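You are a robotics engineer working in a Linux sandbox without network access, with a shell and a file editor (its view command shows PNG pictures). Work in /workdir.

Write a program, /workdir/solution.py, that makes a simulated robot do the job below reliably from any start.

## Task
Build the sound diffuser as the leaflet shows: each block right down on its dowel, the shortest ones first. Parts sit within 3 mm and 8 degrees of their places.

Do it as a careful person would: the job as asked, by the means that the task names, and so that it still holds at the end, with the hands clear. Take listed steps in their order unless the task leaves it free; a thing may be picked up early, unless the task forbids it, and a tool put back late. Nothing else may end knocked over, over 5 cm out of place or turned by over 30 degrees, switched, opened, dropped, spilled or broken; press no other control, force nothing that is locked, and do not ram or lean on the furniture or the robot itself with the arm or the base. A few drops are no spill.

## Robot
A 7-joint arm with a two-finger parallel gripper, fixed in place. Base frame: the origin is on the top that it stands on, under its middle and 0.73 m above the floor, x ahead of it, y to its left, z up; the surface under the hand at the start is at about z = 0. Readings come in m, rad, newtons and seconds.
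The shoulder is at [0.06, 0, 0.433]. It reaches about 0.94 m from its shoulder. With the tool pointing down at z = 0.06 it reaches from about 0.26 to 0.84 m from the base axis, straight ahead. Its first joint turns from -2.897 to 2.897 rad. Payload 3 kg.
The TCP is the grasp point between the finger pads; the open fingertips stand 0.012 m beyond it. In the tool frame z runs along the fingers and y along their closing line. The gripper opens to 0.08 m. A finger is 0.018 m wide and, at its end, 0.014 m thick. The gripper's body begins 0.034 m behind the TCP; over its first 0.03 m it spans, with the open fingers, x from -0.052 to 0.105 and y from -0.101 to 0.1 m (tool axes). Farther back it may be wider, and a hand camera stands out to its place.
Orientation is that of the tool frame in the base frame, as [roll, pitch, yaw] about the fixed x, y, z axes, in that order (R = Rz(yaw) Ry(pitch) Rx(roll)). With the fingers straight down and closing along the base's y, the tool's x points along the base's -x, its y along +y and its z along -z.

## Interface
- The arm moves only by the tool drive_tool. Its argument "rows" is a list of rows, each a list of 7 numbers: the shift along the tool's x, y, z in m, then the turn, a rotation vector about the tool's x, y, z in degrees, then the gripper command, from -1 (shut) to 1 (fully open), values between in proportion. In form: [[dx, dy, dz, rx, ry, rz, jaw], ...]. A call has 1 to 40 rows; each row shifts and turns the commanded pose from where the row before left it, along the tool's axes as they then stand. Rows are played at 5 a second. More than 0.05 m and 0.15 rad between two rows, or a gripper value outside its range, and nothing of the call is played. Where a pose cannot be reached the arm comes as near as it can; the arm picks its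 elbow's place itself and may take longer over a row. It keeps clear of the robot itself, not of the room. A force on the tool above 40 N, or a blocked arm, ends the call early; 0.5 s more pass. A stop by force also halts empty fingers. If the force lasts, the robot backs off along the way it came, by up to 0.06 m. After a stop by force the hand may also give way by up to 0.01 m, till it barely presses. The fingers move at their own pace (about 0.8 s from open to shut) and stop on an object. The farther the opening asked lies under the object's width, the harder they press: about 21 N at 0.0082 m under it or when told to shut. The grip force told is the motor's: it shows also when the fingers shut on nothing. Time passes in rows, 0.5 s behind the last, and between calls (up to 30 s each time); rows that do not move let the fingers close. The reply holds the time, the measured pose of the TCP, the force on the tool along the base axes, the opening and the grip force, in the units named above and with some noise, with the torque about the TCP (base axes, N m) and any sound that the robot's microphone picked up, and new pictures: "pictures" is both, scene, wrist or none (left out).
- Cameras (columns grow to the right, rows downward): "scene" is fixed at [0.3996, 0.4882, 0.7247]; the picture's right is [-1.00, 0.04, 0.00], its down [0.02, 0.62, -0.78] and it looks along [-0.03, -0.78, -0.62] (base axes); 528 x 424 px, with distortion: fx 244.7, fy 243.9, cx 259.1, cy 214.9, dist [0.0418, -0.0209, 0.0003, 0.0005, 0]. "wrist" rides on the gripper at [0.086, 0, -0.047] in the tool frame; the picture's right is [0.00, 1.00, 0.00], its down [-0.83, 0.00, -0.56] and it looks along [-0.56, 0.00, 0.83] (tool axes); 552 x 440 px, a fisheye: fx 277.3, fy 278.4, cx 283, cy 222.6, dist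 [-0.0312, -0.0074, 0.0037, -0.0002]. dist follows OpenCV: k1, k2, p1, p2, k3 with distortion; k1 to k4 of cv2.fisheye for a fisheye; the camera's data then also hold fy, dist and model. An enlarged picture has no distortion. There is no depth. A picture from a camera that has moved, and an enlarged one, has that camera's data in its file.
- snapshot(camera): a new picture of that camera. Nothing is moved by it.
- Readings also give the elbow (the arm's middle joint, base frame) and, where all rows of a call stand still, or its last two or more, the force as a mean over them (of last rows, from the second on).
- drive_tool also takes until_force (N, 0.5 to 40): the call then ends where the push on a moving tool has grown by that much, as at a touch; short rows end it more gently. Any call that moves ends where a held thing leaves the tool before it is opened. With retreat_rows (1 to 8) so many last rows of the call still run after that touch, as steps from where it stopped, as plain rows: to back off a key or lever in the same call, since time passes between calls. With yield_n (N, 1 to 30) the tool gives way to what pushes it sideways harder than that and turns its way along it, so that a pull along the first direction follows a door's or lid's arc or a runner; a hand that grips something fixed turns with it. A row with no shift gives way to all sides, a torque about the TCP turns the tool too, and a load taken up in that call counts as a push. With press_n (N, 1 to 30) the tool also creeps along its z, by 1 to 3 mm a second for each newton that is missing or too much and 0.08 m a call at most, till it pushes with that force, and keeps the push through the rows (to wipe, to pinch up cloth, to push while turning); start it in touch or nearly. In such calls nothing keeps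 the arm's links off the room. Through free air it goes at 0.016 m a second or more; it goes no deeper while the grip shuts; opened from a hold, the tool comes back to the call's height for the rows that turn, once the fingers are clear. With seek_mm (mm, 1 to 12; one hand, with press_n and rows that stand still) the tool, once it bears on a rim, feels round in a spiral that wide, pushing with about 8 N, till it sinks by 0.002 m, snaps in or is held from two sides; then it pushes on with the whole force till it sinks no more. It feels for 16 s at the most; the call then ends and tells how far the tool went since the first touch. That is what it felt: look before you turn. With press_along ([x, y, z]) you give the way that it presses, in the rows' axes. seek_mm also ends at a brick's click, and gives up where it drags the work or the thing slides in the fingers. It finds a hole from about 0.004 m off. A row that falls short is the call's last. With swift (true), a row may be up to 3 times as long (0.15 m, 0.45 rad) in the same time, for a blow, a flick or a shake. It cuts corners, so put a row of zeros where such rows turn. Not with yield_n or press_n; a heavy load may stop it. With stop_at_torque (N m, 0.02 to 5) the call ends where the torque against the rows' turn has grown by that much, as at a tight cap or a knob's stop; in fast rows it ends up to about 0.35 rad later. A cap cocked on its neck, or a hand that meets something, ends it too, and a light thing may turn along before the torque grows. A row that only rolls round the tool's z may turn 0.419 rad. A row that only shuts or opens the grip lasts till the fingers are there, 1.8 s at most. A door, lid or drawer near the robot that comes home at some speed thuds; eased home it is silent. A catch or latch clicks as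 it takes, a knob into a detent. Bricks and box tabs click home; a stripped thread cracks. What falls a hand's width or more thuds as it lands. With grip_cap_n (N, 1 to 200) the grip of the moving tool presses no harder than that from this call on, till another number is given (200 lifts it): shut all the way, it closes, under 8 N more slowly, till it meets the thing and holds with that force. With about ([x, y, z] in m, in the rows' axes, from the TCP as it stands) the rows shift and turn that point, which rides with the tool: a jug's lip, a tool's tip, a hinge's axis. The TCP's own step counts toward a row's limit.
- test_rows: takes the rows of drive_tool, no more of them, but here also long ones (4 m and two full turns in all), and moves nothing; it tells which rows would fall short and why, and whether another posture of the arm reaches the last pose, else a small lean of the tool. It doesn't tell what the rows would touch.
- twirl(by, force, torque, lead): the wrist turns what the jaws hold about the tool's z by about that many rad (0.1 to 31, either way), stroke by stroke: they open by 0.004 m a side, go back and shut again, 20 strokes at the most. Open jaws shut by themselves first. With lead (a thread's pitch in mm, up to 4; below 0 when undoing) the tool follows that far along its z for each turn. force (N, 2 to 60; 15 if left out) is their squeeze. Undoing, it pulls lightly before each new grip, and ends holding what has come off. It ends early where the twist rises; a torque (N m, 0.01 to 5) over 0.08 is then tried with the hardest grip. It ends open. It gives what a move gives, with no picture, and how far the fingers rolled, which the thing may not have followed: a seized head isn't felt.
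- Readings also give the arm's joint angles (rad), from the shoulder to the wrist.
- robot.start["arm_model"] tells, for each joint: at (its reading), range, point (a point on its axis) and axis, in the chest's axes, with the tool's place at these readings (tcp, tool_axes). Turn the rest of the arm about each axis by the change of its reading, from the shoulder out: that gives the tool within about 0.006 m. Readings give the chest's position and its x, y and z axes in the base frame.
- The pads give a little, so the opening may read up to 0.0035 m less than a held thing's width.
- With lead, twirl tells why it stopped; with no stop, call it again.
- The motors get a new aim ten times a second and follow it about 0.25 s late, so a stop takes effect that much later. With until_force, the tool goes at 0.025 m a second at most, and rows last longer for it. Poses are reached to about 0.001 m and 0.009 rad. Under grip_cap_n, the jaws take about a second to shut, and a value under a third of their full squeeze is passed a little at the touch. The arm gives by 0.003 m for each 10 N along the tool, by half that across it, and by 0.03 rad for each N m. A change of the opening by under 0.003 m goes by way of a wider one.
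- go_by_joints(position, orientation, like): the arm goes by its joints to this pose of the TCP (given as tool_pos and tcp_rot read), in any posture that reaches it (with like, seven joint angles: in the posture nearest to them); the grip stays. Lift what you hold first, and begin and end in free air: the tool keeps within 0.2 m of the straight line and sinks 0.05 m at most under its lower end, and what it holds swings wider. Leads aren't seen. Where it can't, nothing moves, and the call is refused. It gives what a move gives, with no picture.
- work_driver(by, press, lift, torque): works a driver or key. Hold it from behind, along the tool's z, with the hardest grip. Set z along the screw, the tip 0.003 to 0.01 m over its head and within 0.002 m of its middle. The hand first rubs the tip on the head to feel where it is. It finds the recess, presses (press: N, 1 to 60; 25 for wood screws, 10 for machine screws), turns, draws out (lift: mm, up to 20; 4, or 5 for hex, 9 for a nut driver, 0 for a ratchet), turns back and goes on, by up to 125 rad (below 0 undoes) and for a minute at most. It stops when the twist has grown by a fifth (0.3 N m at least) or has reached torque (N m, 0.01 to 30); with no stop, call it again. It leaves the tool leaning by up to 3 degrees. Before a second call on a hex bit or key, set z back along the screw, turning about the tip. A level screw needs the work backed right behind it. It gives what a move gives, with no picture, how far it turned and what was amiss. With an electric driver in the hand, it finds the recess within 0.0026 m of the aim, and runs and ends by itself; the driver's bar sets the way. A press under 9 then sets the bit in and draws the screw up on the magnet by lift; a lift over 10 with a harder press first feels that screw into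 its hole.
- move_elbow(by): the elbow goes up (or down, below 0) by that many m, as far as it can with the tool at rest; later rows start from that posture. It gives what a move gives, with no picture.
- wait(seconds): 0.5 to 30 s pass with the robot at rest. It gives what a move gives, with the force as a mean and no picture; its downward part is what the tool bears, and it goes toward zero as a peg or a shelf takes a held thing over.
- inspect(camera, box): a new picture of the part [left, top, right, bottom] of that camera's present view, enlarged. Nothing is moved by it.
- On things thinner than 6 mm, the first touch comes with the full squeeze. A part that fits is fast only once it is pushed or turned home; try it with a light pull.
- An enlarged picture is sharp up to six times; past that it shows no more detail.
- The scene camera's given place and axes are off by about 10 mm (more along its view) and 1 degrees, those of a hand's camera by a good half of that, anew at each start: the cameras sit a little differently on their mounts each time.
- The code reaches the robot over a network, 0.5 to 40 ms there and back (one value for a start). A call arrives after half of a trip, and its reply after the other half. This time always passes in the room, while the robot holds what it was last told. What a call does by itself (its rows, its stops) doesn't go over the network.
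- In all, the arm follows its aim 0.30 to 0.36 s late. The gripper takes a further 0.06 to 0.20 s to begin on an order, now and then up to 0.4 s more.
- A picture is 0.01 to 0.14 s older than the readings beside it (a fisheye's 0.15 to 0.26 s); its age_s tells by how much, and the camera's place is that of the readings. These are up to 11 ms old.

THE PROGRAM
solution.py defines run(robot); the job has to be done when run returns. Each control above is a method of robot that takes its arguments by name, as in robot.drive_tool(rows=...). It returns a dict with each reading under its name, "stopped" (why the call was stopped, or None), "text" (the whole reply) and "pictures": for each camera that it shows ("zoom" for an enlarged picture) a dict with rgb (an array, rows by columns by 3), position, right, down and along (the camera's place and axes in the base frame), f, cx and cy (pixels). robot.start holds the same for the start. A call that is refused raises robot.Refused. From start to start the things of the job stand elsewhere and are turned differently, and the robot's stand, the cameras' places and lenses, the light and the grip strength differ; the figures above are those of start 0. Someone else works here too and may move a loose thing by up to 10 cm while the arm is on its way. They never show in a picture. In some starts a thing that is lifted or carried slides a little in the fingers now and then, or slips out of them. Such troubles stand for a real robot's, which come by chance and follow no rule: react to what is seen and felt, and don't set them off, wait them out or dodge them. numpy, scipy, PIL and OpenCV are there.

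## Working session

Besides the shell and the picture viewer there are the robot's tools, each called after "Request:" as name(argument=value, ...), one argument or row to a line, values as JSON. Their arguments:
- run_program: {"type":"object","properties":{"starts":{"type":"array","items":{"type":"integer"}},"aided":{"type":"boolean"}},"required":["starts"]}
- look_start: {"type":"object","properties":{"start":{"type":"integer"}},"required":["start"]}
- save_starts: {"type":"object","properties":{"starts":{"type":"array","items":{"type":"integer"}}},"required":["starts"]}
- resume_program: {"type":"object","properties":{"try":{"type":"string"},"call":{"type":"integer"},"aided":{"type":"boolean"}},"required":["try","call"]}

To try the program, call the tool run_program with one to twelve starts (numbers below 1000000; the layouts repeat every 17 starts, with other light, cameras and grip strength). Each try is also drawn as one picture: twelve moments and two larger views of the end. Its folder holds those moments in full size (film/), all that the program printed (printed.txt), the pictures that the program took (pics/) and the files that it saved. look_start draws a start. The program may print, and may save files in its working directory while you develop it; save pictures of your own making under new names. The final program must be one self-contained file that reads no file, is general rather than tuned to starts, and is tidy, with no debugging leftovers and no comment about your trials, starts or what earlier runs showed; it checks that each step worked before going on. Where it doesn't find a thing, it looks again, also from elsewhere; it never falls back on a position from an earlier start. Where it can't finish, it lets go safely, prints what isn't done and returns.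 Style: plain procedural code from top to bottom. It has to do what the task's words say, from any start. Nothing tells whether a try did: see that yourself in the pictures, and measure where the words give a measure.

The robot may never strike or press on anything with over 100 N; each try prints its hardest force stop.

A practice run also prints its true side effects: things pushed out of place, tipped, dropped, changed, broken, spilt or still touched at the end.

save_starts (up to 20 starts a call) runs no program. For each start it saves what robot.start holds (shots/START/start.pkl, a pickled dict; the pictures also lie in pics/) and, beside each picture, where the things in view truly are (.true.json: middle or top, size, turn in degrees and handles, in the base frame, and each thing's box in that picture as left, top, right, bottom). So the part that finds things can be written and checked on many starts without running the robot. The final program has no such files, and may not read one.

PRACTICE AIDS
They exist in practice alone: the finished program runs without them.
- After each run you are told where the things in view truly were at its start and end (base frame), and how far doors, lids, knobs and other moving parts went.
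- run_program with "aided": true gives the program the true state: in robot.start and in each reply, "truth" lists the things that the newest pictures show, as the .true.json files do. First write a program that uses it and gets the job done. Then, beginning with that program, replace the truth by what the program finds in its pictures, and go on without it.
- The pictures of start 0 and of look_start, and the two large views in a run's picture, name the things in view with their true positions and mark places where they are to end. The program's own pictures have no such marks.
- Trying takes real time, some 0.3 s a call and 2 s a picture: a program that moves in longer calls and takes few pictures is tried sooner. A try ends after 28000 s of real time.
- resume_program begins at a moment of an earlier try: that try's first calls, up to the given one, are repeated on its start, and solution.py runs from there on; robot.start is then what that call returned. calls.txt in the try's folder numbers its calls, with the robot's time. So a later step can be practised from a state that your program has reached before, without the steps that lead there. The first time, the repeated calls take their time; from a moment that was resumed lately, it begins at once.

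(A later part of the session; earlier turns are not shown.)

```bash
cd /workdir && cat src/p5.py
```

```text
# ---------------------------------------------------------------- choosing grips

# Starts for the search of a posture: plain, elbow swung to either side, and wrist turned to either side.
POSTURE_SHIFTS = np.array([[0, 0, 0, 0, 0, 0, 0]] + [
    np.multiply(shift, [sign, 1, sign, 1, sign, 1, sign]) for sign in (1, -1)
    for shift in ([-0.6, 0, 0.7, 0, 0, 0, 0], [0.6, 0.7, 0, 0.2, 1.2, 0, -0.5], [-1.0, 0.6, 1.2, 0.2, -1.2, 0, 1.0])])


def strain_of(q):
    """How awkward rows of postures are: elbow or wrist turned out, joints near their ends, forearm near the body."""
    slack = np.minimum(q - S["arm"]["range"][:, 0], S["arm"]["range"][:, 1] - q)
    cramped = (np.abs(q[:, 4] + 1.1) < 0.6) & (q[:, 3] > 2.75) & (np.abs(q[:, 2]) > 0.5)
    shunned = (from_refused(q) < 0.15).any(1)
    return np.abs(q[:, 2]) + np.abs(q[:, 4]) + 8 * (0.15 - slack).clip(0).sum(1) + 5 * cramped + 10 * shunned


def tracks(p, R, world):
    """For rows of tool paths, each a few poses: the best posture to begin each in, and its cost."""
    each = len(POSTURE_SHIFTS)
    seeds = (plain_posture(p[:, 0], R[:, 0])[:, None] + POSTURE_SHIFTS).reshape(-1, 7)
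    p, R = np.repeat(p, each, 0), np.repeat(R, each, 0)
    first, good = inverse(p[:, 0], R[:, 0], seeds)
    q, cost = first.copy(), np.zeros(len(first))
    for index in range(p.shape[1]):
        rows = np.flatnonzero(good)
        if len(rows):
            after, reached = inverse(p[rows, index], R[rows, index], q[rows], 12)
            good[rows] = reached & (np.abs(after - q[rows]).max(1) < 0.6) & (arm_clearance(after, world) > 0.008)
            q[rows] = after
        cost = np.maximum(cost, strain_of(q))
    cost = np.where(good, cost, np.inf).reshape(-1, each)
    return first.reshape(-1, each, 7)[np.arange(len(cost)), cost.argmin(1)], cost.min(1)


def strokes(p, R, back, world):
    """The same for straight paths to each tool pose from a given offset."""
    return tracks(p[:, None] + np.linspace(1, 0, 4)[:, None] * back[:, None], np.repeat(R[:, None], 4, 1), world)


def grips(block):
    """Ways to take a block from above: tool place, tool axes, the width held, and how awkward each is."""
    axes, half = block["R"].T, body_boxes(block["kind"])[0, 4]
    rising = np.abs(axes[:, 2]).argmax()
    up = axes[rising] * np.sign(axes[rising, 2])
    lines = [(axes[index], SIDE, 0) for index in (0, 1) if index != rising]
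    if rising == 2:
        lines += [(unit(axes[0] + sign * axes[1]), SIDE * 2 ** 0.5, 3) for sign in (1, -1)]
    rows = []
    for line, width, awkward in lines:
        for closing in (line, -line):
            level = np.cross(closing, -up)
            shifts = [] if width > SIDE else [0.006] if rising == 2 else [0.011, half[2] / 2, half[2] - 0.012]
            for lean in np.radians([0, 10, -10, 20, -20, 30, -30, 35, -35, 45, -45, 55, 60]):
                R = np.column_stack([level, closing, -up]) @ turn(Y * lean)
                tips = 0.012 * np.cos(lean) + 0.009 * abs(np.sin(lean))
                for deep in (0.019, 0.0125) if rising == 2 else (0.024, 0.017):
                    for shift in [0, *shifts, *np.negative(shifts)]:
                        p = block["p"] + up * (half[rising] - deep + tips) + level * shift
                        cost = awkward + 1.5 * lean ** 2 + 0.8 * (deep < 0.018) + 9 * abs(shift) ** 0.5
                        rows.append((p, R, width, cost))
    return [np.array(column) for column in zip(*rows)]


def bite(block, p, R):
    """For rows of tool poses, the share of the pads that would close on two opposite faces of a block."""
    half = body_boxes(block["kind"])[0, 4]
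    pads = np.insert(lattice([-0.007, 0, 0.007], [-0.007, 0.001, 0.009]), 1, 0, 1)
    points = (p[:, None] + pads @ R.swapaxes(1, 2) - block["p"]) @ block["R"]
    line = R[:, :, 1] @ block["R"]
    across = np.abs(line[:, :2]).argmax(1)
    rows, on_faces = np.arange(len(p)), True
    for side in (-1, 1):
        steps = (side * SIDE / 2 - points[rows, :, across]) / line[rows, across, None]
        beyond = np.abs(points + steps[..., None] * line[:, None]) > half - 0.001
        on_faces = on_faces & (beyond.sum(-1) == 1)
    return on_faces.mean(1)


def rough_grips(block, count=12000):
    """Like grips, but with the hand turned, tipped and shifted at random, for a block that is hemmed in."""
    p, R, width, cost = grips(block)
    rows = S["random"].choice(np.flatnonzero(width == SIDE), count)
    skew, tip = S["random"].uniform(-1, 1, (2, count, 1)) * [[[0.8]], [[0.55]]]
    p = p[rows] + S["random"].normal(0, 0.005, (count, 3))
    R = turn(Z * skew) @ turn(unit(np.cross(R[rows, :, 1], Z)) * tip) @ R[rows]
    width, share = np.where(np.abs(skew[:, 0]) < 0.4, 0.048, 0.062), bite(block, p, R)
    cost = cost[rows] + 2 * (skew ** 2 + 2 * tip ** 2)[:, 0] + 5 * (1 - share)
    return [column[share > 0.3] for column in (p, R, width, cost)]


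def stroke_clearance(parts, p, R, world, way=Z, lengths=(0, 0.008, 0.02, 0.035, 0.05)):
    return np.min([clearance(parts, p + way * length, R, world, 0.012) for length in lengths], 0)


def tool_for(in_hand, p, R):
    """The tool pose that brings a held thing to a given pose."""
    axes = R @ np.swapaxes(in_hand[1], -1, -2)
    return p - (axes @ in_hand[0][..., None])[..., 0], axes


def pose_in_hand(thing, p, R):
    back = np.swapaxes(R, -1, -2)
    return (back @ (thing["p"] - p)[..., None])[..., 0], back @ thing["R"]


def way_out(parts, p, R, world, way, least):
    """The shift along a way that takes a body from a pose into the open, and its least gap from some distance on."""
    lengths = np.arange(least, 0.135, 0.01)
    spaces = clearance(parts, p + np.outer(lengths, way), np.tile(R, (len(lengths), 1, 1)), world, 0.018)
    best = (spaces - lengths * 0.02).argmax()
    return way * lengths[best], spaces[:best + 1].min()


def plan_picks(block, goals, rough=False):
    """Feasible grips on a block after which it can be set down in one of the goal poses, each with its cost."""
    world = obstacles()
    p, R, width, cost = rough_grips(block) if rough else grips(block)
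    way = -R[:, :, 2] if rough else np.tile(Z, (len(p), 1))
    opening, space = np.zeros(len(p)), np.full(len(p), -1.0)
    for held in np.unique(width):
        for gape in np.minimum(held + np.array([0.007, 0.012, 0.020]), 0.08):
            rows = np.flatnonzero(width == held)
            rows = rows[clearance(hand_boxes(gape), p[rows], R[rows], world, 0.003) > 0.002]
            found = stroke_clearance(hand_boxes(gape), p[rows], R[rows], world, way[rows])
            better = found > space[rows]
            opening[rows[better]], space[rows[better]] = gape, found[better]
    cost += 500 * (0.007 - space).clip(0)
    rows = np.flatnonzero(space > 0.002)
    others, in_hand = obstacles(block), pose_in_hand(block, p[rows], R[rows])
    landing = np.full(len(rows), np.inf)
    for goal in goals:
        there, axes = tool_for(in_hand, *goal)
        tilt = np.arccos(np.clip(-axes[:, 2, 2], -1, 1))
        for held in np.unique(width[rows]):
            some = np.flatnonzero((width[rows] == held) & (tilt < 1.4) & (1.5 * tilt ** 2 < landing - 0.01))
            found = clearance(hand_boxes(held + 0.006), there[some], axes[some], others, 0.006)
            toll = np.where(found > 0.0015, 300 * (0.006 - found) + 1.5 * tilt[some] ** 2, np.inf)
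            landing[some] = np.minimum(landing[some], toll)
    cost[rows] += landing
    rows = rows[np.isfinite(landing)]
    rows = rows[np.argsort(cost[rows])[:60]]
    if len(rows) == 0:
        return []
    back = np.zeros((len(rows), 3))
    for index, row in enumerate(rows):
        load = placed(body_boxes(block["kind"]), *pose_in_hand(block, p[row], R[row]))
        parts = np.concatenate([hand_boxes(opening[row]), load])
        back[index], least = way_out(parts, p[row], R[row], others, way[row], 0.05)
        scrape = stroke_clearance(load, p[[row]], R[[row]], others, way[row], (0.012, 0.02, 0.035))[0]
        cost[row] += np.inf if least < 0.001 or scrape < -0.004 else 0
    q, strain = strokes(p[rows], R[rows], back, world)
    return [{"block": block, "in hand": pose_in_hand(block, p[row], R[row]), "width": width[row],
             "opening": opening[row], "back": back[index], "q": q[index], "goals": goals, "rough": rough,
             "cost": cost[row] + strain[index]}
            for index, row in enumerate(rows) if np.isfinite(cost[row] + strain[index])]


def plan_landing(thing, in_hand, width, goals):
    """Of some poses for a thing held so, those it can be lowered into, best first: number, posture above it, cost."""
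    world, now = obstacles(thing), np.array(S["reading"]["joint angles"])
    parts = np.concatenate([hand_boxes(width), placed(body_boxes(thing["kind"]), *in_hand)])
    p, R = tool_for(in_hand, *(np.array(column) for column in zip(*goals)))
    space = clearance(hand_boxes(width + 0.005), p, R, world, 0.008)
    rows = np.flatnonzero(space > 0)
    if len(rows) == 0:
        return []
    back = np.array([way_out(parts, p[row], R[row], world, Z, 0.02)[0] for row in rows])
    q, cost = strokes(p[rows], R[rows], back, world)
    cost += 300 * (0.008 - space[rows]) + np.abs(q - now) @ JOINT_REACH
    return [(rows[index], q[index], cost[index]) for index in np.argsort(cost) if np.isfinite(cost[index])]


def best_pick(choices, rough=False, enough=0.5):
    """Of some blocks, each with its goal poses: the grip that is easiest to take and to set down, if there is one."""
    plans = [plan for block, goals in choices for plan in plan_picks(block, goals, rough)]
    for plan in plans:
        plan["cost"] += S["setbacks"] * S["random"].uniform(0, 0.8)
    best, least = None, np.inf
    for plan in sorted(plans, key=lambda plan: plan["cost"])[:40]:
        if plan["cost"] + enough < least:
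            for _, _, cost in plan_landing(plan["block"], plan["in hand"], plan["width"], plan["goals"])[:1]:
                best, least = (plan, plan["cost"] + cost) if plan["cost"] + cost < least else (best, least)
    return best


def plan_view_pose(target, towards, distance, side, lowest):
    """Postures, best first, with the camera on a given side of a point and looking at it."""
    random, count = S["random"], 240
    towards, now = unit(np.array(towards, float)), np.array(S["reading"]["joint angles"])
    back = unit(towards + random.normal(0, 1, (count, 3)) * np.linspace(0.02, 0.3, count)[:, None])
    across = unit(np.cross(random.normal(0, 1, (count, 3)), back))
    sight = np.stack([np.cross(across, -back), across, -back], -1)
    R = sight @ turn(np.outer(random.uniform(0.2, 0.65, count), Y))
    p = target + back * distance * random.uniform(0.95, 1.15, (count, 1)) - R @ CAMERA_IN_HAND
    q, reached = inverse(p, R, plain_posture(p, R), 25)
    cost = 6 * np.linalg.norm(back - towards, axis=1) + np.abs(q - now) @ JOINT_REACH + strain_of(q)
    world = obstacles(S["held"])
    hidden = crosses(target, p + R @ CAMERA_IN_HAND, world[point_gaps(target, world) > 0.002])
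    cost += 3 * hidden - 2 * R[:, :, 0] @ side
    good = reached & (posture_clearance(q, world) > 0.02) & (p[:, 2] > lowest)
    return q[good][np.argsort(cost[good])]


# ---------------------------------------------------------------- choosing where to work

def desk_spots():
    p, R = S["jig"]
    return p + lattice(*(np.arange(low, high, 0.01) for low, high in S["desk"].T)) @ R[:, :2].T


def elbow_room(spots, above, *skip):
    """Level distance from each spot to the nearest thing that stands higher than a given height."""
    world = obstacles(*skip)
    world = world[world[:, 0, 2] + (np.abs(world[:, 1:4, 2]) * world[:, 4]).sum(1) > above]
    return np.min([point_gaps(spots * [1, 1, 0] + Z * z, world).min(1) for z in (0.02, 0.085)], 0)


def building_site(plate):
    """A place on the desk with room for the plate and for the hand all round it, near the first blocks."""
    spots = desk_spots()
    spots = spots[(off_board(spots) > PLATE_SIDE / 2 + 0.014) & (from_desk_edge(spots) > PLATE_SIDE / 2 + 0.02)
                  & (elbow_room(spots, 0.015, plate) > PLATE_SIDE * 0.75)]
    if len(spots) == 0:
        raise Trouble("there is no free place to build on")
    first = min(loose_blocks(), key=lambda block: HEIGHT[block["kind"]])
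    cost = (0.5 * np.linalg.norm(spots - first["p"], axis=1) + 3 * (0.17 - from_desk_edge(spots)).clip(0)
            + 5 * (0.21 - elbow_room(spots, 0.05, plate)).clip(0)
            + 3 * (np.abs(distance_out(spots) - 0.43) - 0.08).clip(0))
    return spots[cost.argmin()] + Z * PLATE_THICK


def parking_spots(block):
    """The best few places, on the desk or the board, where a block can be set down and taken again from any side."""
    spots, size = desk_spots(), np.linalg.norm(body_boxes(block["kind"])[0, 4, 1:]) + 0.004
    spots[:, 2] = np.where(off_board(spots) < 0, BOARD[2], 0)
    beside_plate = np.abs((spots - S["plate"]["p"]) @ S["plate"]["R"][:, :2]).max(1) - PLATE_SIDE / 2
    spots = spots[(np.abs(off_board(spots)) > size) & (from_desk_edge(spots) > size + 0.03)
                  & (beside_plate > size + 0.02) & (elbow_room(spots, 0.015, block) > size + 0.02)]
    cost = (0.5 * np.linalg.norm(spots - block["p"], axis=1) + 3 * (0.12 - from_desk_edge(spots)).clip(0)
            + 8 * (0.13 - elbow_room(spots, 0.025, block)).clip(0)
            + 3 * (np.abs(distance_out(spots) - 0.43) - 0.1).clip(0))
    return [spot for spot, _, _ in peaks(spots, [0], np.exp(-cost)[None], 4, 0.06)]


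def standing_poses(block, spot):
    middle = spot + Z * HEIGHT[block["kind"]] / 2
    return [(middle, turn(Z * angle) @ S["jig"][1]) for angle in np.arange(12) * np.pi / 6]


def unchanged_poses(block, spot):
    """Poses at a spot in which a block is tilted as it is now."""
    height = np.abs(block["R"][2]) @ body_boxes(block["kind"])[0, 4]
    return [(spot + Z * height, turn(Z * angle) @ block["R"]) for angle in np.arange(12) * np.pi / 6]


def lying_poses(block, spot):
    """The ways to lay a block at a spot from which it can be stood up there with one more grip."""
    p, R = block["p"], block["R"]
    found = []
    for _, spin in standing_poses(block, spot):
        block.update(p=spot + Z * SIDE / 2, R=spin @ turn(Y * np.pi / 2))
        if best_pick([(block, standing_poses(block, spot))], enough=100):
            found += [(block["p"], block["R"] @ turn(Z * quarter * np.pi / 2)) for quarter in range(4)]
    block.update(p=p, R=R)
    return found


def drag_shift(block):
    """The level shift that gives a block the most room without meeting anything, or None if it gains too little."""
    shifts = np.insert(lattice(*[np.linspace(-0.06, 0.06, 13)] * 2), 2, 0, 1)
    spots, axes = block["p"] + shifts, np.tile(block["R"], (len(shifts), 1, 1))
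    free = stroke_clearance(body_boxes(block["kind"]), block["p"] + Z * 0.003, axes, obstacles(block), shifts,
                            (0.25, 0.5, 0.75, 1)) > 0
    free &= (from_desk_edge(spots) > 0.06) & (off_board(spots) * off_board(block["p"]) > 0)
    gain = elbow_room(spots, 0.05, block) - elbow_room(block["p"][None], 0.05, block)
    gain = free * (gain - 0.2 * np.linalg.norm(shifts, axis=1))
    return shifts[gain.argmax()] if gain.max() > 0.012 else None


def plan_drag(block, shift, count=4000):
    """A way to set the shut fingertips on a block's top and shift it: the posture to begin in and the tool's pose."""
    random, world, others = S["random"].uniform, obstacles(), obstacles(block)
    half, rising = body_boxes(block["kind"])[0, 4], np.abs(block["R"][2]).argmax()
    spots = random(-1, 1, (count, 3)) * (half - 0.007)
    spots[:, rising] = half[rising] * np.sign(block["R"][2, rising])
    spots, leans = spots @ block["R"].T, random(-0.6, 1.15, count)
    R = leaning(random(0, 2 * np.pi, count), leans, 0)
    p = block["p"] + spots - 0.012 * R[:, :, 2] + 0.009 * np.sign(leans)[:, None] * R[:, :, 0]
    space = np.minimum(stroke_clearance(hand_boxes(0), p, R, others, shift, (0, 0.5, 1)),
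                       stroke_clearance(hand_boxes(0), p, R, world, -R[:, :, 2], (0.015, 0.03, 0.05)))
    cost = leans ** 2 + 60 * np.linalg.norm(spots[:, :2], axis=1) + 500 * (0.008 - space).clip(0)
    rows = np.flatnonzero(space > 0.003)
    rows = rows[np.argsort(cost[rows])[:60]]
    if len(rows) == 0:
        return None
    p, R = p[rows], R[rows]
    q, strain = tracks(np.stack([p - 0.05 * R[:, :, 2], p, p + shift], 1), np.repeat(R[:, None], 3, 1), world)
    best = (cost[rows] + strain).argmin()
    return (q[best], p[best], R[best]) if np.isfinite(strain[best]) else None


def plan_plate_exit(plate):
    """A grip on two dowels, and a way out for the plate: up over the stops, aside from under the stand, up again.

    Returns the posture to begin in and the tool's poses from above the dowels on."""
    world, everything = obstacles(plate), obstacles()
    low, high = np.r_[plate["p"][:2], STOP_TOP + 0.007 + PLATE_THICK], STAND[0, 0, 2] + 0.035 + PLATE_THICK
    low[2] = max(low[2], plate["p"][2] + 0.007)
    slab = body_boxes("plate")
    slab[0, [0, 4], 2] += DOWEL_HEIGHT / 2
    moves = np.array([(*shift, spin) for shift in lattice(*[np.arange(-0.09, 0.091, 0.005)] * 2)
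                      for spin in np.radians(np.arange(-45, 46, 7.5))])
    stages = [(share, low[2]) for share in (0, 0.34, 0.67)] + [(1, z) for z in np.linspace(low[2], high, 5)]
    level = turn(Z * heading(plate["R"]))

    def poses(moves, share, z):
        return np.insert(low[:2] + moves[:, :2] * share, 2, z, 1), turn(np.outer(moves[:, 2] * share, Z)) @ level

    space = np.full(len(moves), 0.015)
    tall = world[world[:, 0, 2] > STOP_TOP]
    for stage in stages[:0:-1]:
        space = np.minimum(space, clearance(slab, *poses(moves, *stage), tall, 0.015))
        moves, space = moves[space > 0.002], space[space > 0.002]
        if len(moves) == 0:
            raise Trouble("the plate has no way out")
    cost = -400 * space + 5 * np.linalg.norm(moves[:, :2], axis=1) + 0.3 * np.abs(moves[:, 2])
    order = np.argsort(cost)[:24]
    path = [poses(moves[order], *stage) for stage in stages]
    options = []
    for diagonal in np.radians([45, 135, 225, 315]):
        for lean in np.radians([0, 10, -10, 20, -20, 28]):
            R = plate["R"] @ leaning(diagonal, lean, 0)
            p = plate["p"] + plate["R"][:, 2] * (0.012 * np.cos(lean) + 0.009 * abs(np.sin(lean)) + 0.002)
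            if stroke_clearance(hand_boxes(0.078), p[None], R[None], world)[0] > 0.005:
                tool = [tool_for(pose_in_hand(plate, p, R), *pose) for pose in path]
                least = np.min([clearance(hand_boxes(0.065), *pose, world, 0.012) for pose in tool], 0)
                for row in np.flatnonzero(least > 0.005):
                    options.append(([p + Z * 0.07, p, *(pose[0][row] for pose in tool)],
                                    [R, R, *(pose[1][row] for pose in tool)],
                                    cost[order[row]] - 300 * least[row] + 2 * lean ** 2))
    if not options:
        raise Trouble("the plate's dowels cannot be gripped")
    p, R, cost = (np.array(column) for column in zip(*options))
    q, strain = tracks(p, R, everything)
    best = (cost + strain).argmin()
    if not np.isfinite(strain[best]):
        raise Trouble("the plate is out of reach")
    return q[best], list(zip(p[best], R[best]))
```

```bash
cd /workdir && sed -n 1,430p src/p6.py
```

```text
# ---------------------------------------------------------------- moving

def act(name, **arguments):
    """One call to the robot. Keeps the readings and the held thing's pose up to date; returns why it stopped early."""
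    try:
        S["reading"] = getattr(S["robot"], name)(**arguments)
    except S["robot"].Refused as refusal:
        raise Refusal(f"the robot refused a move: {refusal}")
    held = S["held"]
    if held:
        p, R = tool_pose()
        if S["reading"]["gripper_width"] < min(held["width"], SIDE) - 0.012:
            S.update(held=None, doubt=(held["p"] + p) / 2, things=apart_from(held))
            del held["in hand"]
            raise Trouble(f"the {held['kind']} part slipped out of the fingers")
        held["p"], held["R"] = p + R @ held["in hand"][0], R @ held["in hand"][1]
    return S["reading"]["stopped"]


def set_jaw(opening):
    S["jaw"] = float(np.clip(opening / 0.04 - 1, -1, 1))
    act("drive_tool", rows=[[0, 0, 0, 0, 0, 0, S["jaw"]]] * 3)


def glide(p, R, pace=0.012, guard=None):
    """Straight to a pose, by so many metres a row; with a guard in newtons, it ends at a touch and says so."""
    here, axes = tool_pose()
    spin = Rotation.from_matrix(axes.T @ R).as_rotvec()
    count = max(int(np.ceil(max(np.linalg.norm(p - here) / pace, np.linalg.norm(spin) / (8 * pace)))), 1)
    rows = [[*((p - here) @ axes @ turn(spin * index / count) / count), *np.degrees(spin / count), S["jaw"]]
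            for index in range(count)]
    rows = np.array(rows + [[0, 0, 0, 0, 0, 0, S["jaw"]]]).tolist()
    for first in range(0, len(rows), 40):
        if act("drive_tool", rows=rows[first:first + 40], **({"until_force": guard} if guard else {})):
            return True
    return False


def shun(q):
    S["refused"] = np.vstack([S["refused"], q])


def check_arrival(p):
    """After a move that touched nothing: gives up the posture if the arm fell short in it."""
    if np.linalg.norm(tool_pose()[0] - p) > 0.004:
        shun(S["reading"]["joint angles"])
        raise Trouble("the arm fell short of its aim")


def slide(p, R, pace=0.005, guard=5):
    """A guarded straight move that is not meant to touch anything."""
    if glide(p, R, pace, guard):
        S["doubt"] = p
        raise Trouble("the hand met something on its way")
    check_arrival(p)


def lift(height):
    p, R = tool_pose()
    glide(p + Z * height, R)


def swing(q):
    p, R, _, _ = forward(q[None])
    if act("go_by_joints", position=p[0].tolist(), orientation=Rotation.from_matrix(R[0]).as_euler("xyz").tolist(),
           like=q.tolist()):
        S["doubt"] = tool_pose()[0]
        raise Trouble("the arm met something on its way")


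def follow(way, stride):
    """Goes through some postures in moves no longer than a stride; says whether the robot made them all."""
    for before, after in zip(way, way[1:]):
        for q in np.linspace(before, after, 2 + int(np.abs(after - before) @ JOINT_REACH / stride))[1:]:
            try:
                swing(q)
            except Refusal:
                if stride < 1:
                    shun(q)
                return False
    return True


def travel(goals):
    """Goes to the first of some postures that a clear route leads to, gently with a load, and returns its number."""
    stride = 0.15 if S["held"] else 10
    for index, goal in enumerate(goals[:4]):
        for _ in range(4):
            now = np.array(S["reading"]["joint angles"])
            way = None if (from_refused(goal[None]) < 0.02).any() else route(now, goal)
            if way is None:
                break
            if follow([now, *way], stride):
                return index
            stride = 0.15
    raise Trouble("no clear route was found")


def look():
    act("wait", seconds=0.5)
    return make_view(S["robot"].snapshot(camera="wrist")["pictures"]["wrist"], S["reading"])


def look_at(target, towards, distance, side, lowest):
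    """A view of a point from a given side, as a list that is empty if there is no way to get one."""
    postures = plan_view_pose(target, towards, distance, side, lowest)
    if len(postures) == 0:
        return []
    travel(postures)
    return [look()]


def take_hold(thing, width, slack=0.005):
    set_jaw(0)
    if abs(S["reading"]["gripper_width"] - width) > slack:
        set_jaw(max(width, S["reading"]["gripper_width"]) + 0.008)
        S.update(doubt=thing["p"], things=apart_from(thing))
        raise Trouble(f"the fingers did not close on the {thing['kind']} part")
    thing.update({"in hand": pose_in_hand(thing, *tool_pose()), "width": width})
    S["held"] = thing


def let_go(spare):
    held, S["held"] = S["held"], None
    del held["in hand"]
    set_jaw(held["width"] + spare)


# ---------------------------------------------------------------- looking over the work

def ring_posture(angle):
    """A posture close to the robot and high over the desk, with the camera looking down and outwards."""
    p, R = around(np.array([angle]), 0.24, 0.28), leaning(np.array([angle]), 0.35, 0)
    return inverse(p, R, plain_posture(p, R))[0][0]


def first_sweep():
    """Draws the hand in, and takes views from a ring of poses round the robot, beginning at the nearer end."""
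    p, _ = tool_pose()
    start, ring = bearing(p), np.radians([-115, -85, -60, -35, -10, 15, 45])
    ring += S["random"].uniform(-0.2, 0.2, len(ring)) * (S["setbacks"] > 0)
    glide(around(start, 0.24, max(p[2], 0.3)), leaning(start, 0.35, 0), 0.015)
    ring = ring if start < ring.mean() else ring[::-1]
    for angle in np.linspace(start, ring[0], int(abs(ring[0] - start) / 0.8) + 1, endpoint=False)[1:]:
        swing(ring_posture(angle))
    views = []
    for angle in ring:
        swing(ring_posture(angle))
        views.append(look())
    return views


def board_views():
    """Views from above along the board, with the camera on the side away from the robot."""
    p, R = S["jig"]
    along = R[:, 0] * np.sign(R[:, 0] @ (p - tool_pose()[0]))
    views = []
    for offset in (-0.3, -0.17, 0, 0.17, 0.3):
        place = p + along * offset + Z * 0.05
        outward = unit((place - S["pivot"]) * [1, 1, 0])
        views += look_at(place, Z + 0.2 * outward, 0.26, outward, 0.2)
    return views


def first_survey():
    """Finds the plate, the leaflet and the blocks, and learns how the camera sits on the hand."""
    views = first_sweep()
    measure_grey(views)
    plate, dot = find_plate(views, BOARD[2], {})
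    S["dot"] = dot
    fit(views, [plate], [], (10, 4), FLAT[:2], True, match_dot)
    fit(views, [plate], [], (4, 3, 2), FLAT, True)
    leaflet, S["pattern"], S["dot"] = find_leaflet(views)
    align_plate(plate, dot)
    S.update(jig=find_jig(views, plate), plate=plate, things=[plate, leaflet])
    S["desk"] = find_desk(views)
    views += board_views()
    fit(views, [plate], [], (10, 4), FLAT[:2], True, match_dot)
    fit(views, [plate], [], (4, 3, 2), FLAT, True)
    for kind in sorted(HEIGHT, key=HEIGHT.get, reverse=True):
        find_standing(views, kind, 0.4)
    fit(views, S["things"], S["things"], (3, 2), FLAT, True)
    S["jig"] = find_jig(views, plate)
    S["desk"] = find_desk(views)
    S["surveyed"] = True
    S["doubt"] = plate["p"] if any(map(missing, HEIGHT)) else None


def verdict(views, block, least=15):
    """True where the views show a block in its place, False where they show that it is not there, else None."""
    trial = dict(block)
    fit(views, [trial], apart_from(block), (3, 2), FLAT * 0.1)
    if trial["seen"] < least or 0.27 < trial["agrees"] < 0.42:
        return None
    return trial["agrees"] >= 0.42


def refit(views, block):
    """Fits a block to close views of it; says whether they show it."""
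    trial = dict(block)
    fit(views, [trial], apart_from(block), (8, 5, 3, 2))
    found = trial["seen"] >= 15 and trial["agrees"] > 0.5 and colour_match(views, trial, apart_from(block))[0] > 0.6
    if found:
        block.update(trial)
    return found


def forget(block):
    S["things"] = apart_from(block)
    S["built"].pop(block.get("cell"), None)
    S["doubt"] = block["p"]


def refresh(view, wanted=None):
    """Measures the wanted block anew, and checks that the loose blocks near the hand are still in their places."""
    p, _ = tool_pose()
    if wanted and not refit([view], wanted):
        seen = verdict([view], wanted)
        if seen is False:
            forget(wanted)
        elif not seen and not S["setbacks"]:
            S["doubt"] = wanted["p"]
    for block in loose_blocks():
        if block is not wanted and np.linalg.norm(block["p"] - p) < 0.2 and not S["setbacks"]:
            if verdict([view], block) is False and colour_match([view], block, S["things"])[0] < 0.6:
                forget(block)
    if S["doubt"] is not None:
        raise Trouble("a block is no longer where it was")


def fit_held(view):
    """Measures how the held block sits between the fingers, where it may have slid or swung."""
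    held = S["held"]
    p, R = tool_pose()
    ways = np.diag([0.004, 0.0005, 0.004, 0.01, 0.1, 0.1 if held["width"] > SIDE else 0.01]) @ np.kron(np.eye(2), R.T)
    trials = []
    for slid, swung in [(0, 0), (0.008, 0), (0, 0.2), (0, -0.2), (0.008, 0.25), (0.008, -0.25), (0, 0.5), (0, -0.5)]:
        spin = turn(R[:, 1] * swung)
        trials.append(dict(held, p=p + spin @ (held["p"] - p) - Z * slid, R=spin @ held["R"]))
        fit([view], trials[-1:], [], (24, 12, 8, 4, 3, 2, 2) if len(trials) > 1 else (4, 3, 2, 2), ways)
        if trials[-1]["agrees"] > 0.75:
            break
    best = max(trials, key=lambda trial: trial["agrees"])
    if best["agrees"] > 0.4:
        held.update(p=best["p"], R=best["R"])
        held["in hand"] = pose_in_hand(held, p, R)


def settle_built():
    for block in S["things"]:
        if "cell" in block:
            block["p"], block["R"] = seat_poses(block["cell"])[0]


def fit_plate(views, reaches=(8, 5, 3, 2, 2), calibrate=False):
    """Measures the plate anew, with the blocks built on it, in close views."""
    plate = S["plate"]
    trial = dict(plate)
    fit(views, [trial], S["things"], reaches, FLAT if levelled(plate, (0, BOARD[2])) else FREE, calibrate, match_work)
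    if trial["seen"] >= 20 and trial["agrees"] < 0.3:
        S["doubt"] = plate["p"]
        raise Trouble("the plate is no longer where it was")
    if trial["seen"] >= 20:
        plate.update(trial)
        settle_built()


def refind_plate(views):
    """Searches the views for the plate, on the desk, on the jig or on top of other things."""
    plate, trials = S["plate"], []
    for level in (0, BOARD[2], STOP_TOP, 0.04, 0.064):
        try:
            trial, dot = find_plate(views, level, S["built"])
            align_plate(trial, S["dot"] if S["built"] else dot)
        except Trouble:
            continue
        fit(views, [trial], S["things"], (10, 8, 6, 4, 3, 2), FREE, False, match_work)
        trials.append(trial)
    best = max(trials, key=lambda trial: trial["agrees"] * (trial["seen"] > 60), default=None)
    if best and best["agrees"] > 0.45 and best["seen"] > 60:
        plate.update(levelled(best, (0, BOARD[2])) or best)
        S["things"] = [plate, *apart_from(plate)]
        settle_built()


def adopt_if_seated(block):
    """Counts a block as built if it sits on a free dowel of its colour."""
    for cell, kind in S["pattern"].items():
        if kind == block["kind"] and cell not in S["built"]:
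            for p, R in seat_poses(cell):
                if np.linalg.norm(p - block["p"]) < 0.0025 and np.linalg.norm(turn_between(R, block["R"])) < 0.09:
                    block["cell"], S["built"][cell] = cell, kind


def find_missing(views):
    """Looks for the blocks that are unaccounted for: on their dowels, standing, or fallen."""
    for cell, kind in S["pattern"].items():
        if missing(kind) and cell not in S["built"] and is_known(S["plate"]):
            guess = dict(zip(("p", "R"), seat_poses(cell)[0]), kind=kind)
            fit(views, [guess], S["things"], (3, 2), FLAT * 0.1)
            if is_block(views, guess, S["things"], 0.5):
                S["things"].append(guess)
    for search in (find_standing, find_fallen):
        for kind in sorted(HEIGHT, key=HEIGHT.get, reverse=True):
            if missing(kind):
                search(views, kind, 0.55)


def turn_on_dowel(views, block):
    """How far a built block is turned out of square, or None if the views do not show it."""
    R = block["R"]
    for spin in (0, 0.4, -0.4, 0.8):
        block["R"] = turn(Z * spin) @ R
        if refit(views, block):
            return abs((heading(block["R"]) - heading(R) + np.pi / 4) % (np.pi / 2) - np.pi / 4)
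    block["R"] = R
    return None


def check_built(views):
    """Counts a built block as loose again if it is turned on its dowel, and as lost if it is gone."""
    for block in [thing for thing in S["things"] if "cell" in thing]:
        angle = turn_on_dowel(views, block)
        if angle is None:
            if verdict(views, block, 30) is False and colour_match(views, block, S["things"])[0] < 0.6:
                forget(block)
        elif angle > 0.1 and block["seen"] > 50:
            del S["built"][block.pop("cell")]
        settle_built()


def take_stock(views, place):
    """Checks the parts against some views of a place, and looks in them for those that are missing."""
    plate = S["plate"]
    near = [thing for thing in S["things"] if np.linalg.norm((thing["p"] - place)[:2]) < 0.22]
    try:
        if any(thing is plate for thing in near):
            fit_plate(views)
    except Trouble:
        S["things"] = apart_from(plate)
    if not is_known(plate):
        refind_plate(views)
    find_missing(views)
    count = len(S["things"])
    for block in near:
        if block["kind"] in HEIGHT and "cell" not in block:
            if not refit(views, block) and verdict(views, block) is False:
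                forget(block)
    if is_known(plate) and np.linalg.norm((plate["p"] - place)[:2]) < 0.22:
        check_built(views)
    if len(S["things"]) < count:
        find_missing(views)
    for block in loose_blocks():
        if "hole unseen" in block:
            find_hole(views, block)
        adopt_if_seated(block)
    settle_built()


def views_round(place):
    """Three views of a place from above, from different sides."""
    outward = unit((place - S["pivot"]) * [1, 1, 0])
    views, start = [], S["random"].uniform(0, 2 * np.pi)
    for angle in start + np.arange(3) * 2 * np.pi / 3:
        side = turn(Z * angle) @ outward
        views += look_at(place * [1, 1, 0] + Z * 0.04, Z + 0.5 * side, 0.24, side, 0.17)
    return views


def look_over():
    """Looks round the place where something went wrong, then farther afield, till all parts are found again."""
    p, R = S["jig"]
    place = S["doubt"]
    farther = [S["plate"]["p"], *(p + R[:, 0] * offset for offset in (-0.4, -0.2, 0, 0.2, 0.4))]
    for target in [place, place, *sorted(farther, key=lambda target: np.linalg.norm(target - place))]:
        views = views_round(target)
        if len(views) > 1:
            take_stock(views, target)
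        if len(S["things"]) == len(S["pattern"]) + 2:
            break
    if not is_known(S["plate"]):
        raise Trouble("the plate cannot be found")
    S["doubt"] = None


def examine(block):
    """Looks at the ends of a fallen block, to learn which of them has the hole."""
    for end in sorted([block["R"][:, 2], -block["R"][:, 2]], key=lambda end: -end[2]):
        if "hole unseen" in block and end[2] > -0.3:
            face = block["p"] + end * (HEIGHT[block["kind"]] / 2 + 0.004)
            find_hole(look_at(face, end + 0.9 * Z, 0.17, end, 0.06), block)


# ---------------------------------------------------------------- the steps of the job

def plate_needs_moving():
    """Whether the plate lies askew, or where something hangs over the blocks' places."""
    plate, reach = S["plate"], PLATE_SIDE / 2 + 0.01
    room_needed = box([-reach, -reach, 0.005], [reach, reach, max(HEIGHT.values()) + 0.05])[None]
    fixed = np.concatenate([room(), *(bulk(thing) for thing in S["things"] if thing["kind"] == "leaflet")])
    hemmed_in = clearance(room_needed, plate["p"][None], plate["R"][None], fixed)[0] < 0
    return not S["built"] and (hemmed_in or levelled(plate, [0]) is None)


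def lift_plate():
    """Takes the plate by two dowels, and brings it out from under the robot's stand."""
    plate = S["plate"]
    q, path = plan_plate_exit(plate)
    in_hand = pose_in_hand(plate, *path[1])
    set_jaw(0.078)
    travel([q])
    view = look()
    fit_plate([view], (5, 3, 2))
    refresh(view)
    p, R = tool_for(in_hand, plate["p"], plate["R"])
    slide(p + Z * 0.02, R)
    slide(p, R, 0.002, 3)
    take_hold(plate, PITCH * 2 ** 0.5 + DOWEL_WIDTH)
    way = [(p, R), path[2], path[5], path[-1]]
    glide(*way[1], 0.004)
    for done in (2, 3):
        if glide(*way[done], 0.004, 5):
            for pose in way[done - 1::-1]:
                glide(*pose, 0.002, 8)
            let_go(0.014)
            raise Trouble("the plate met something on its way out")
```

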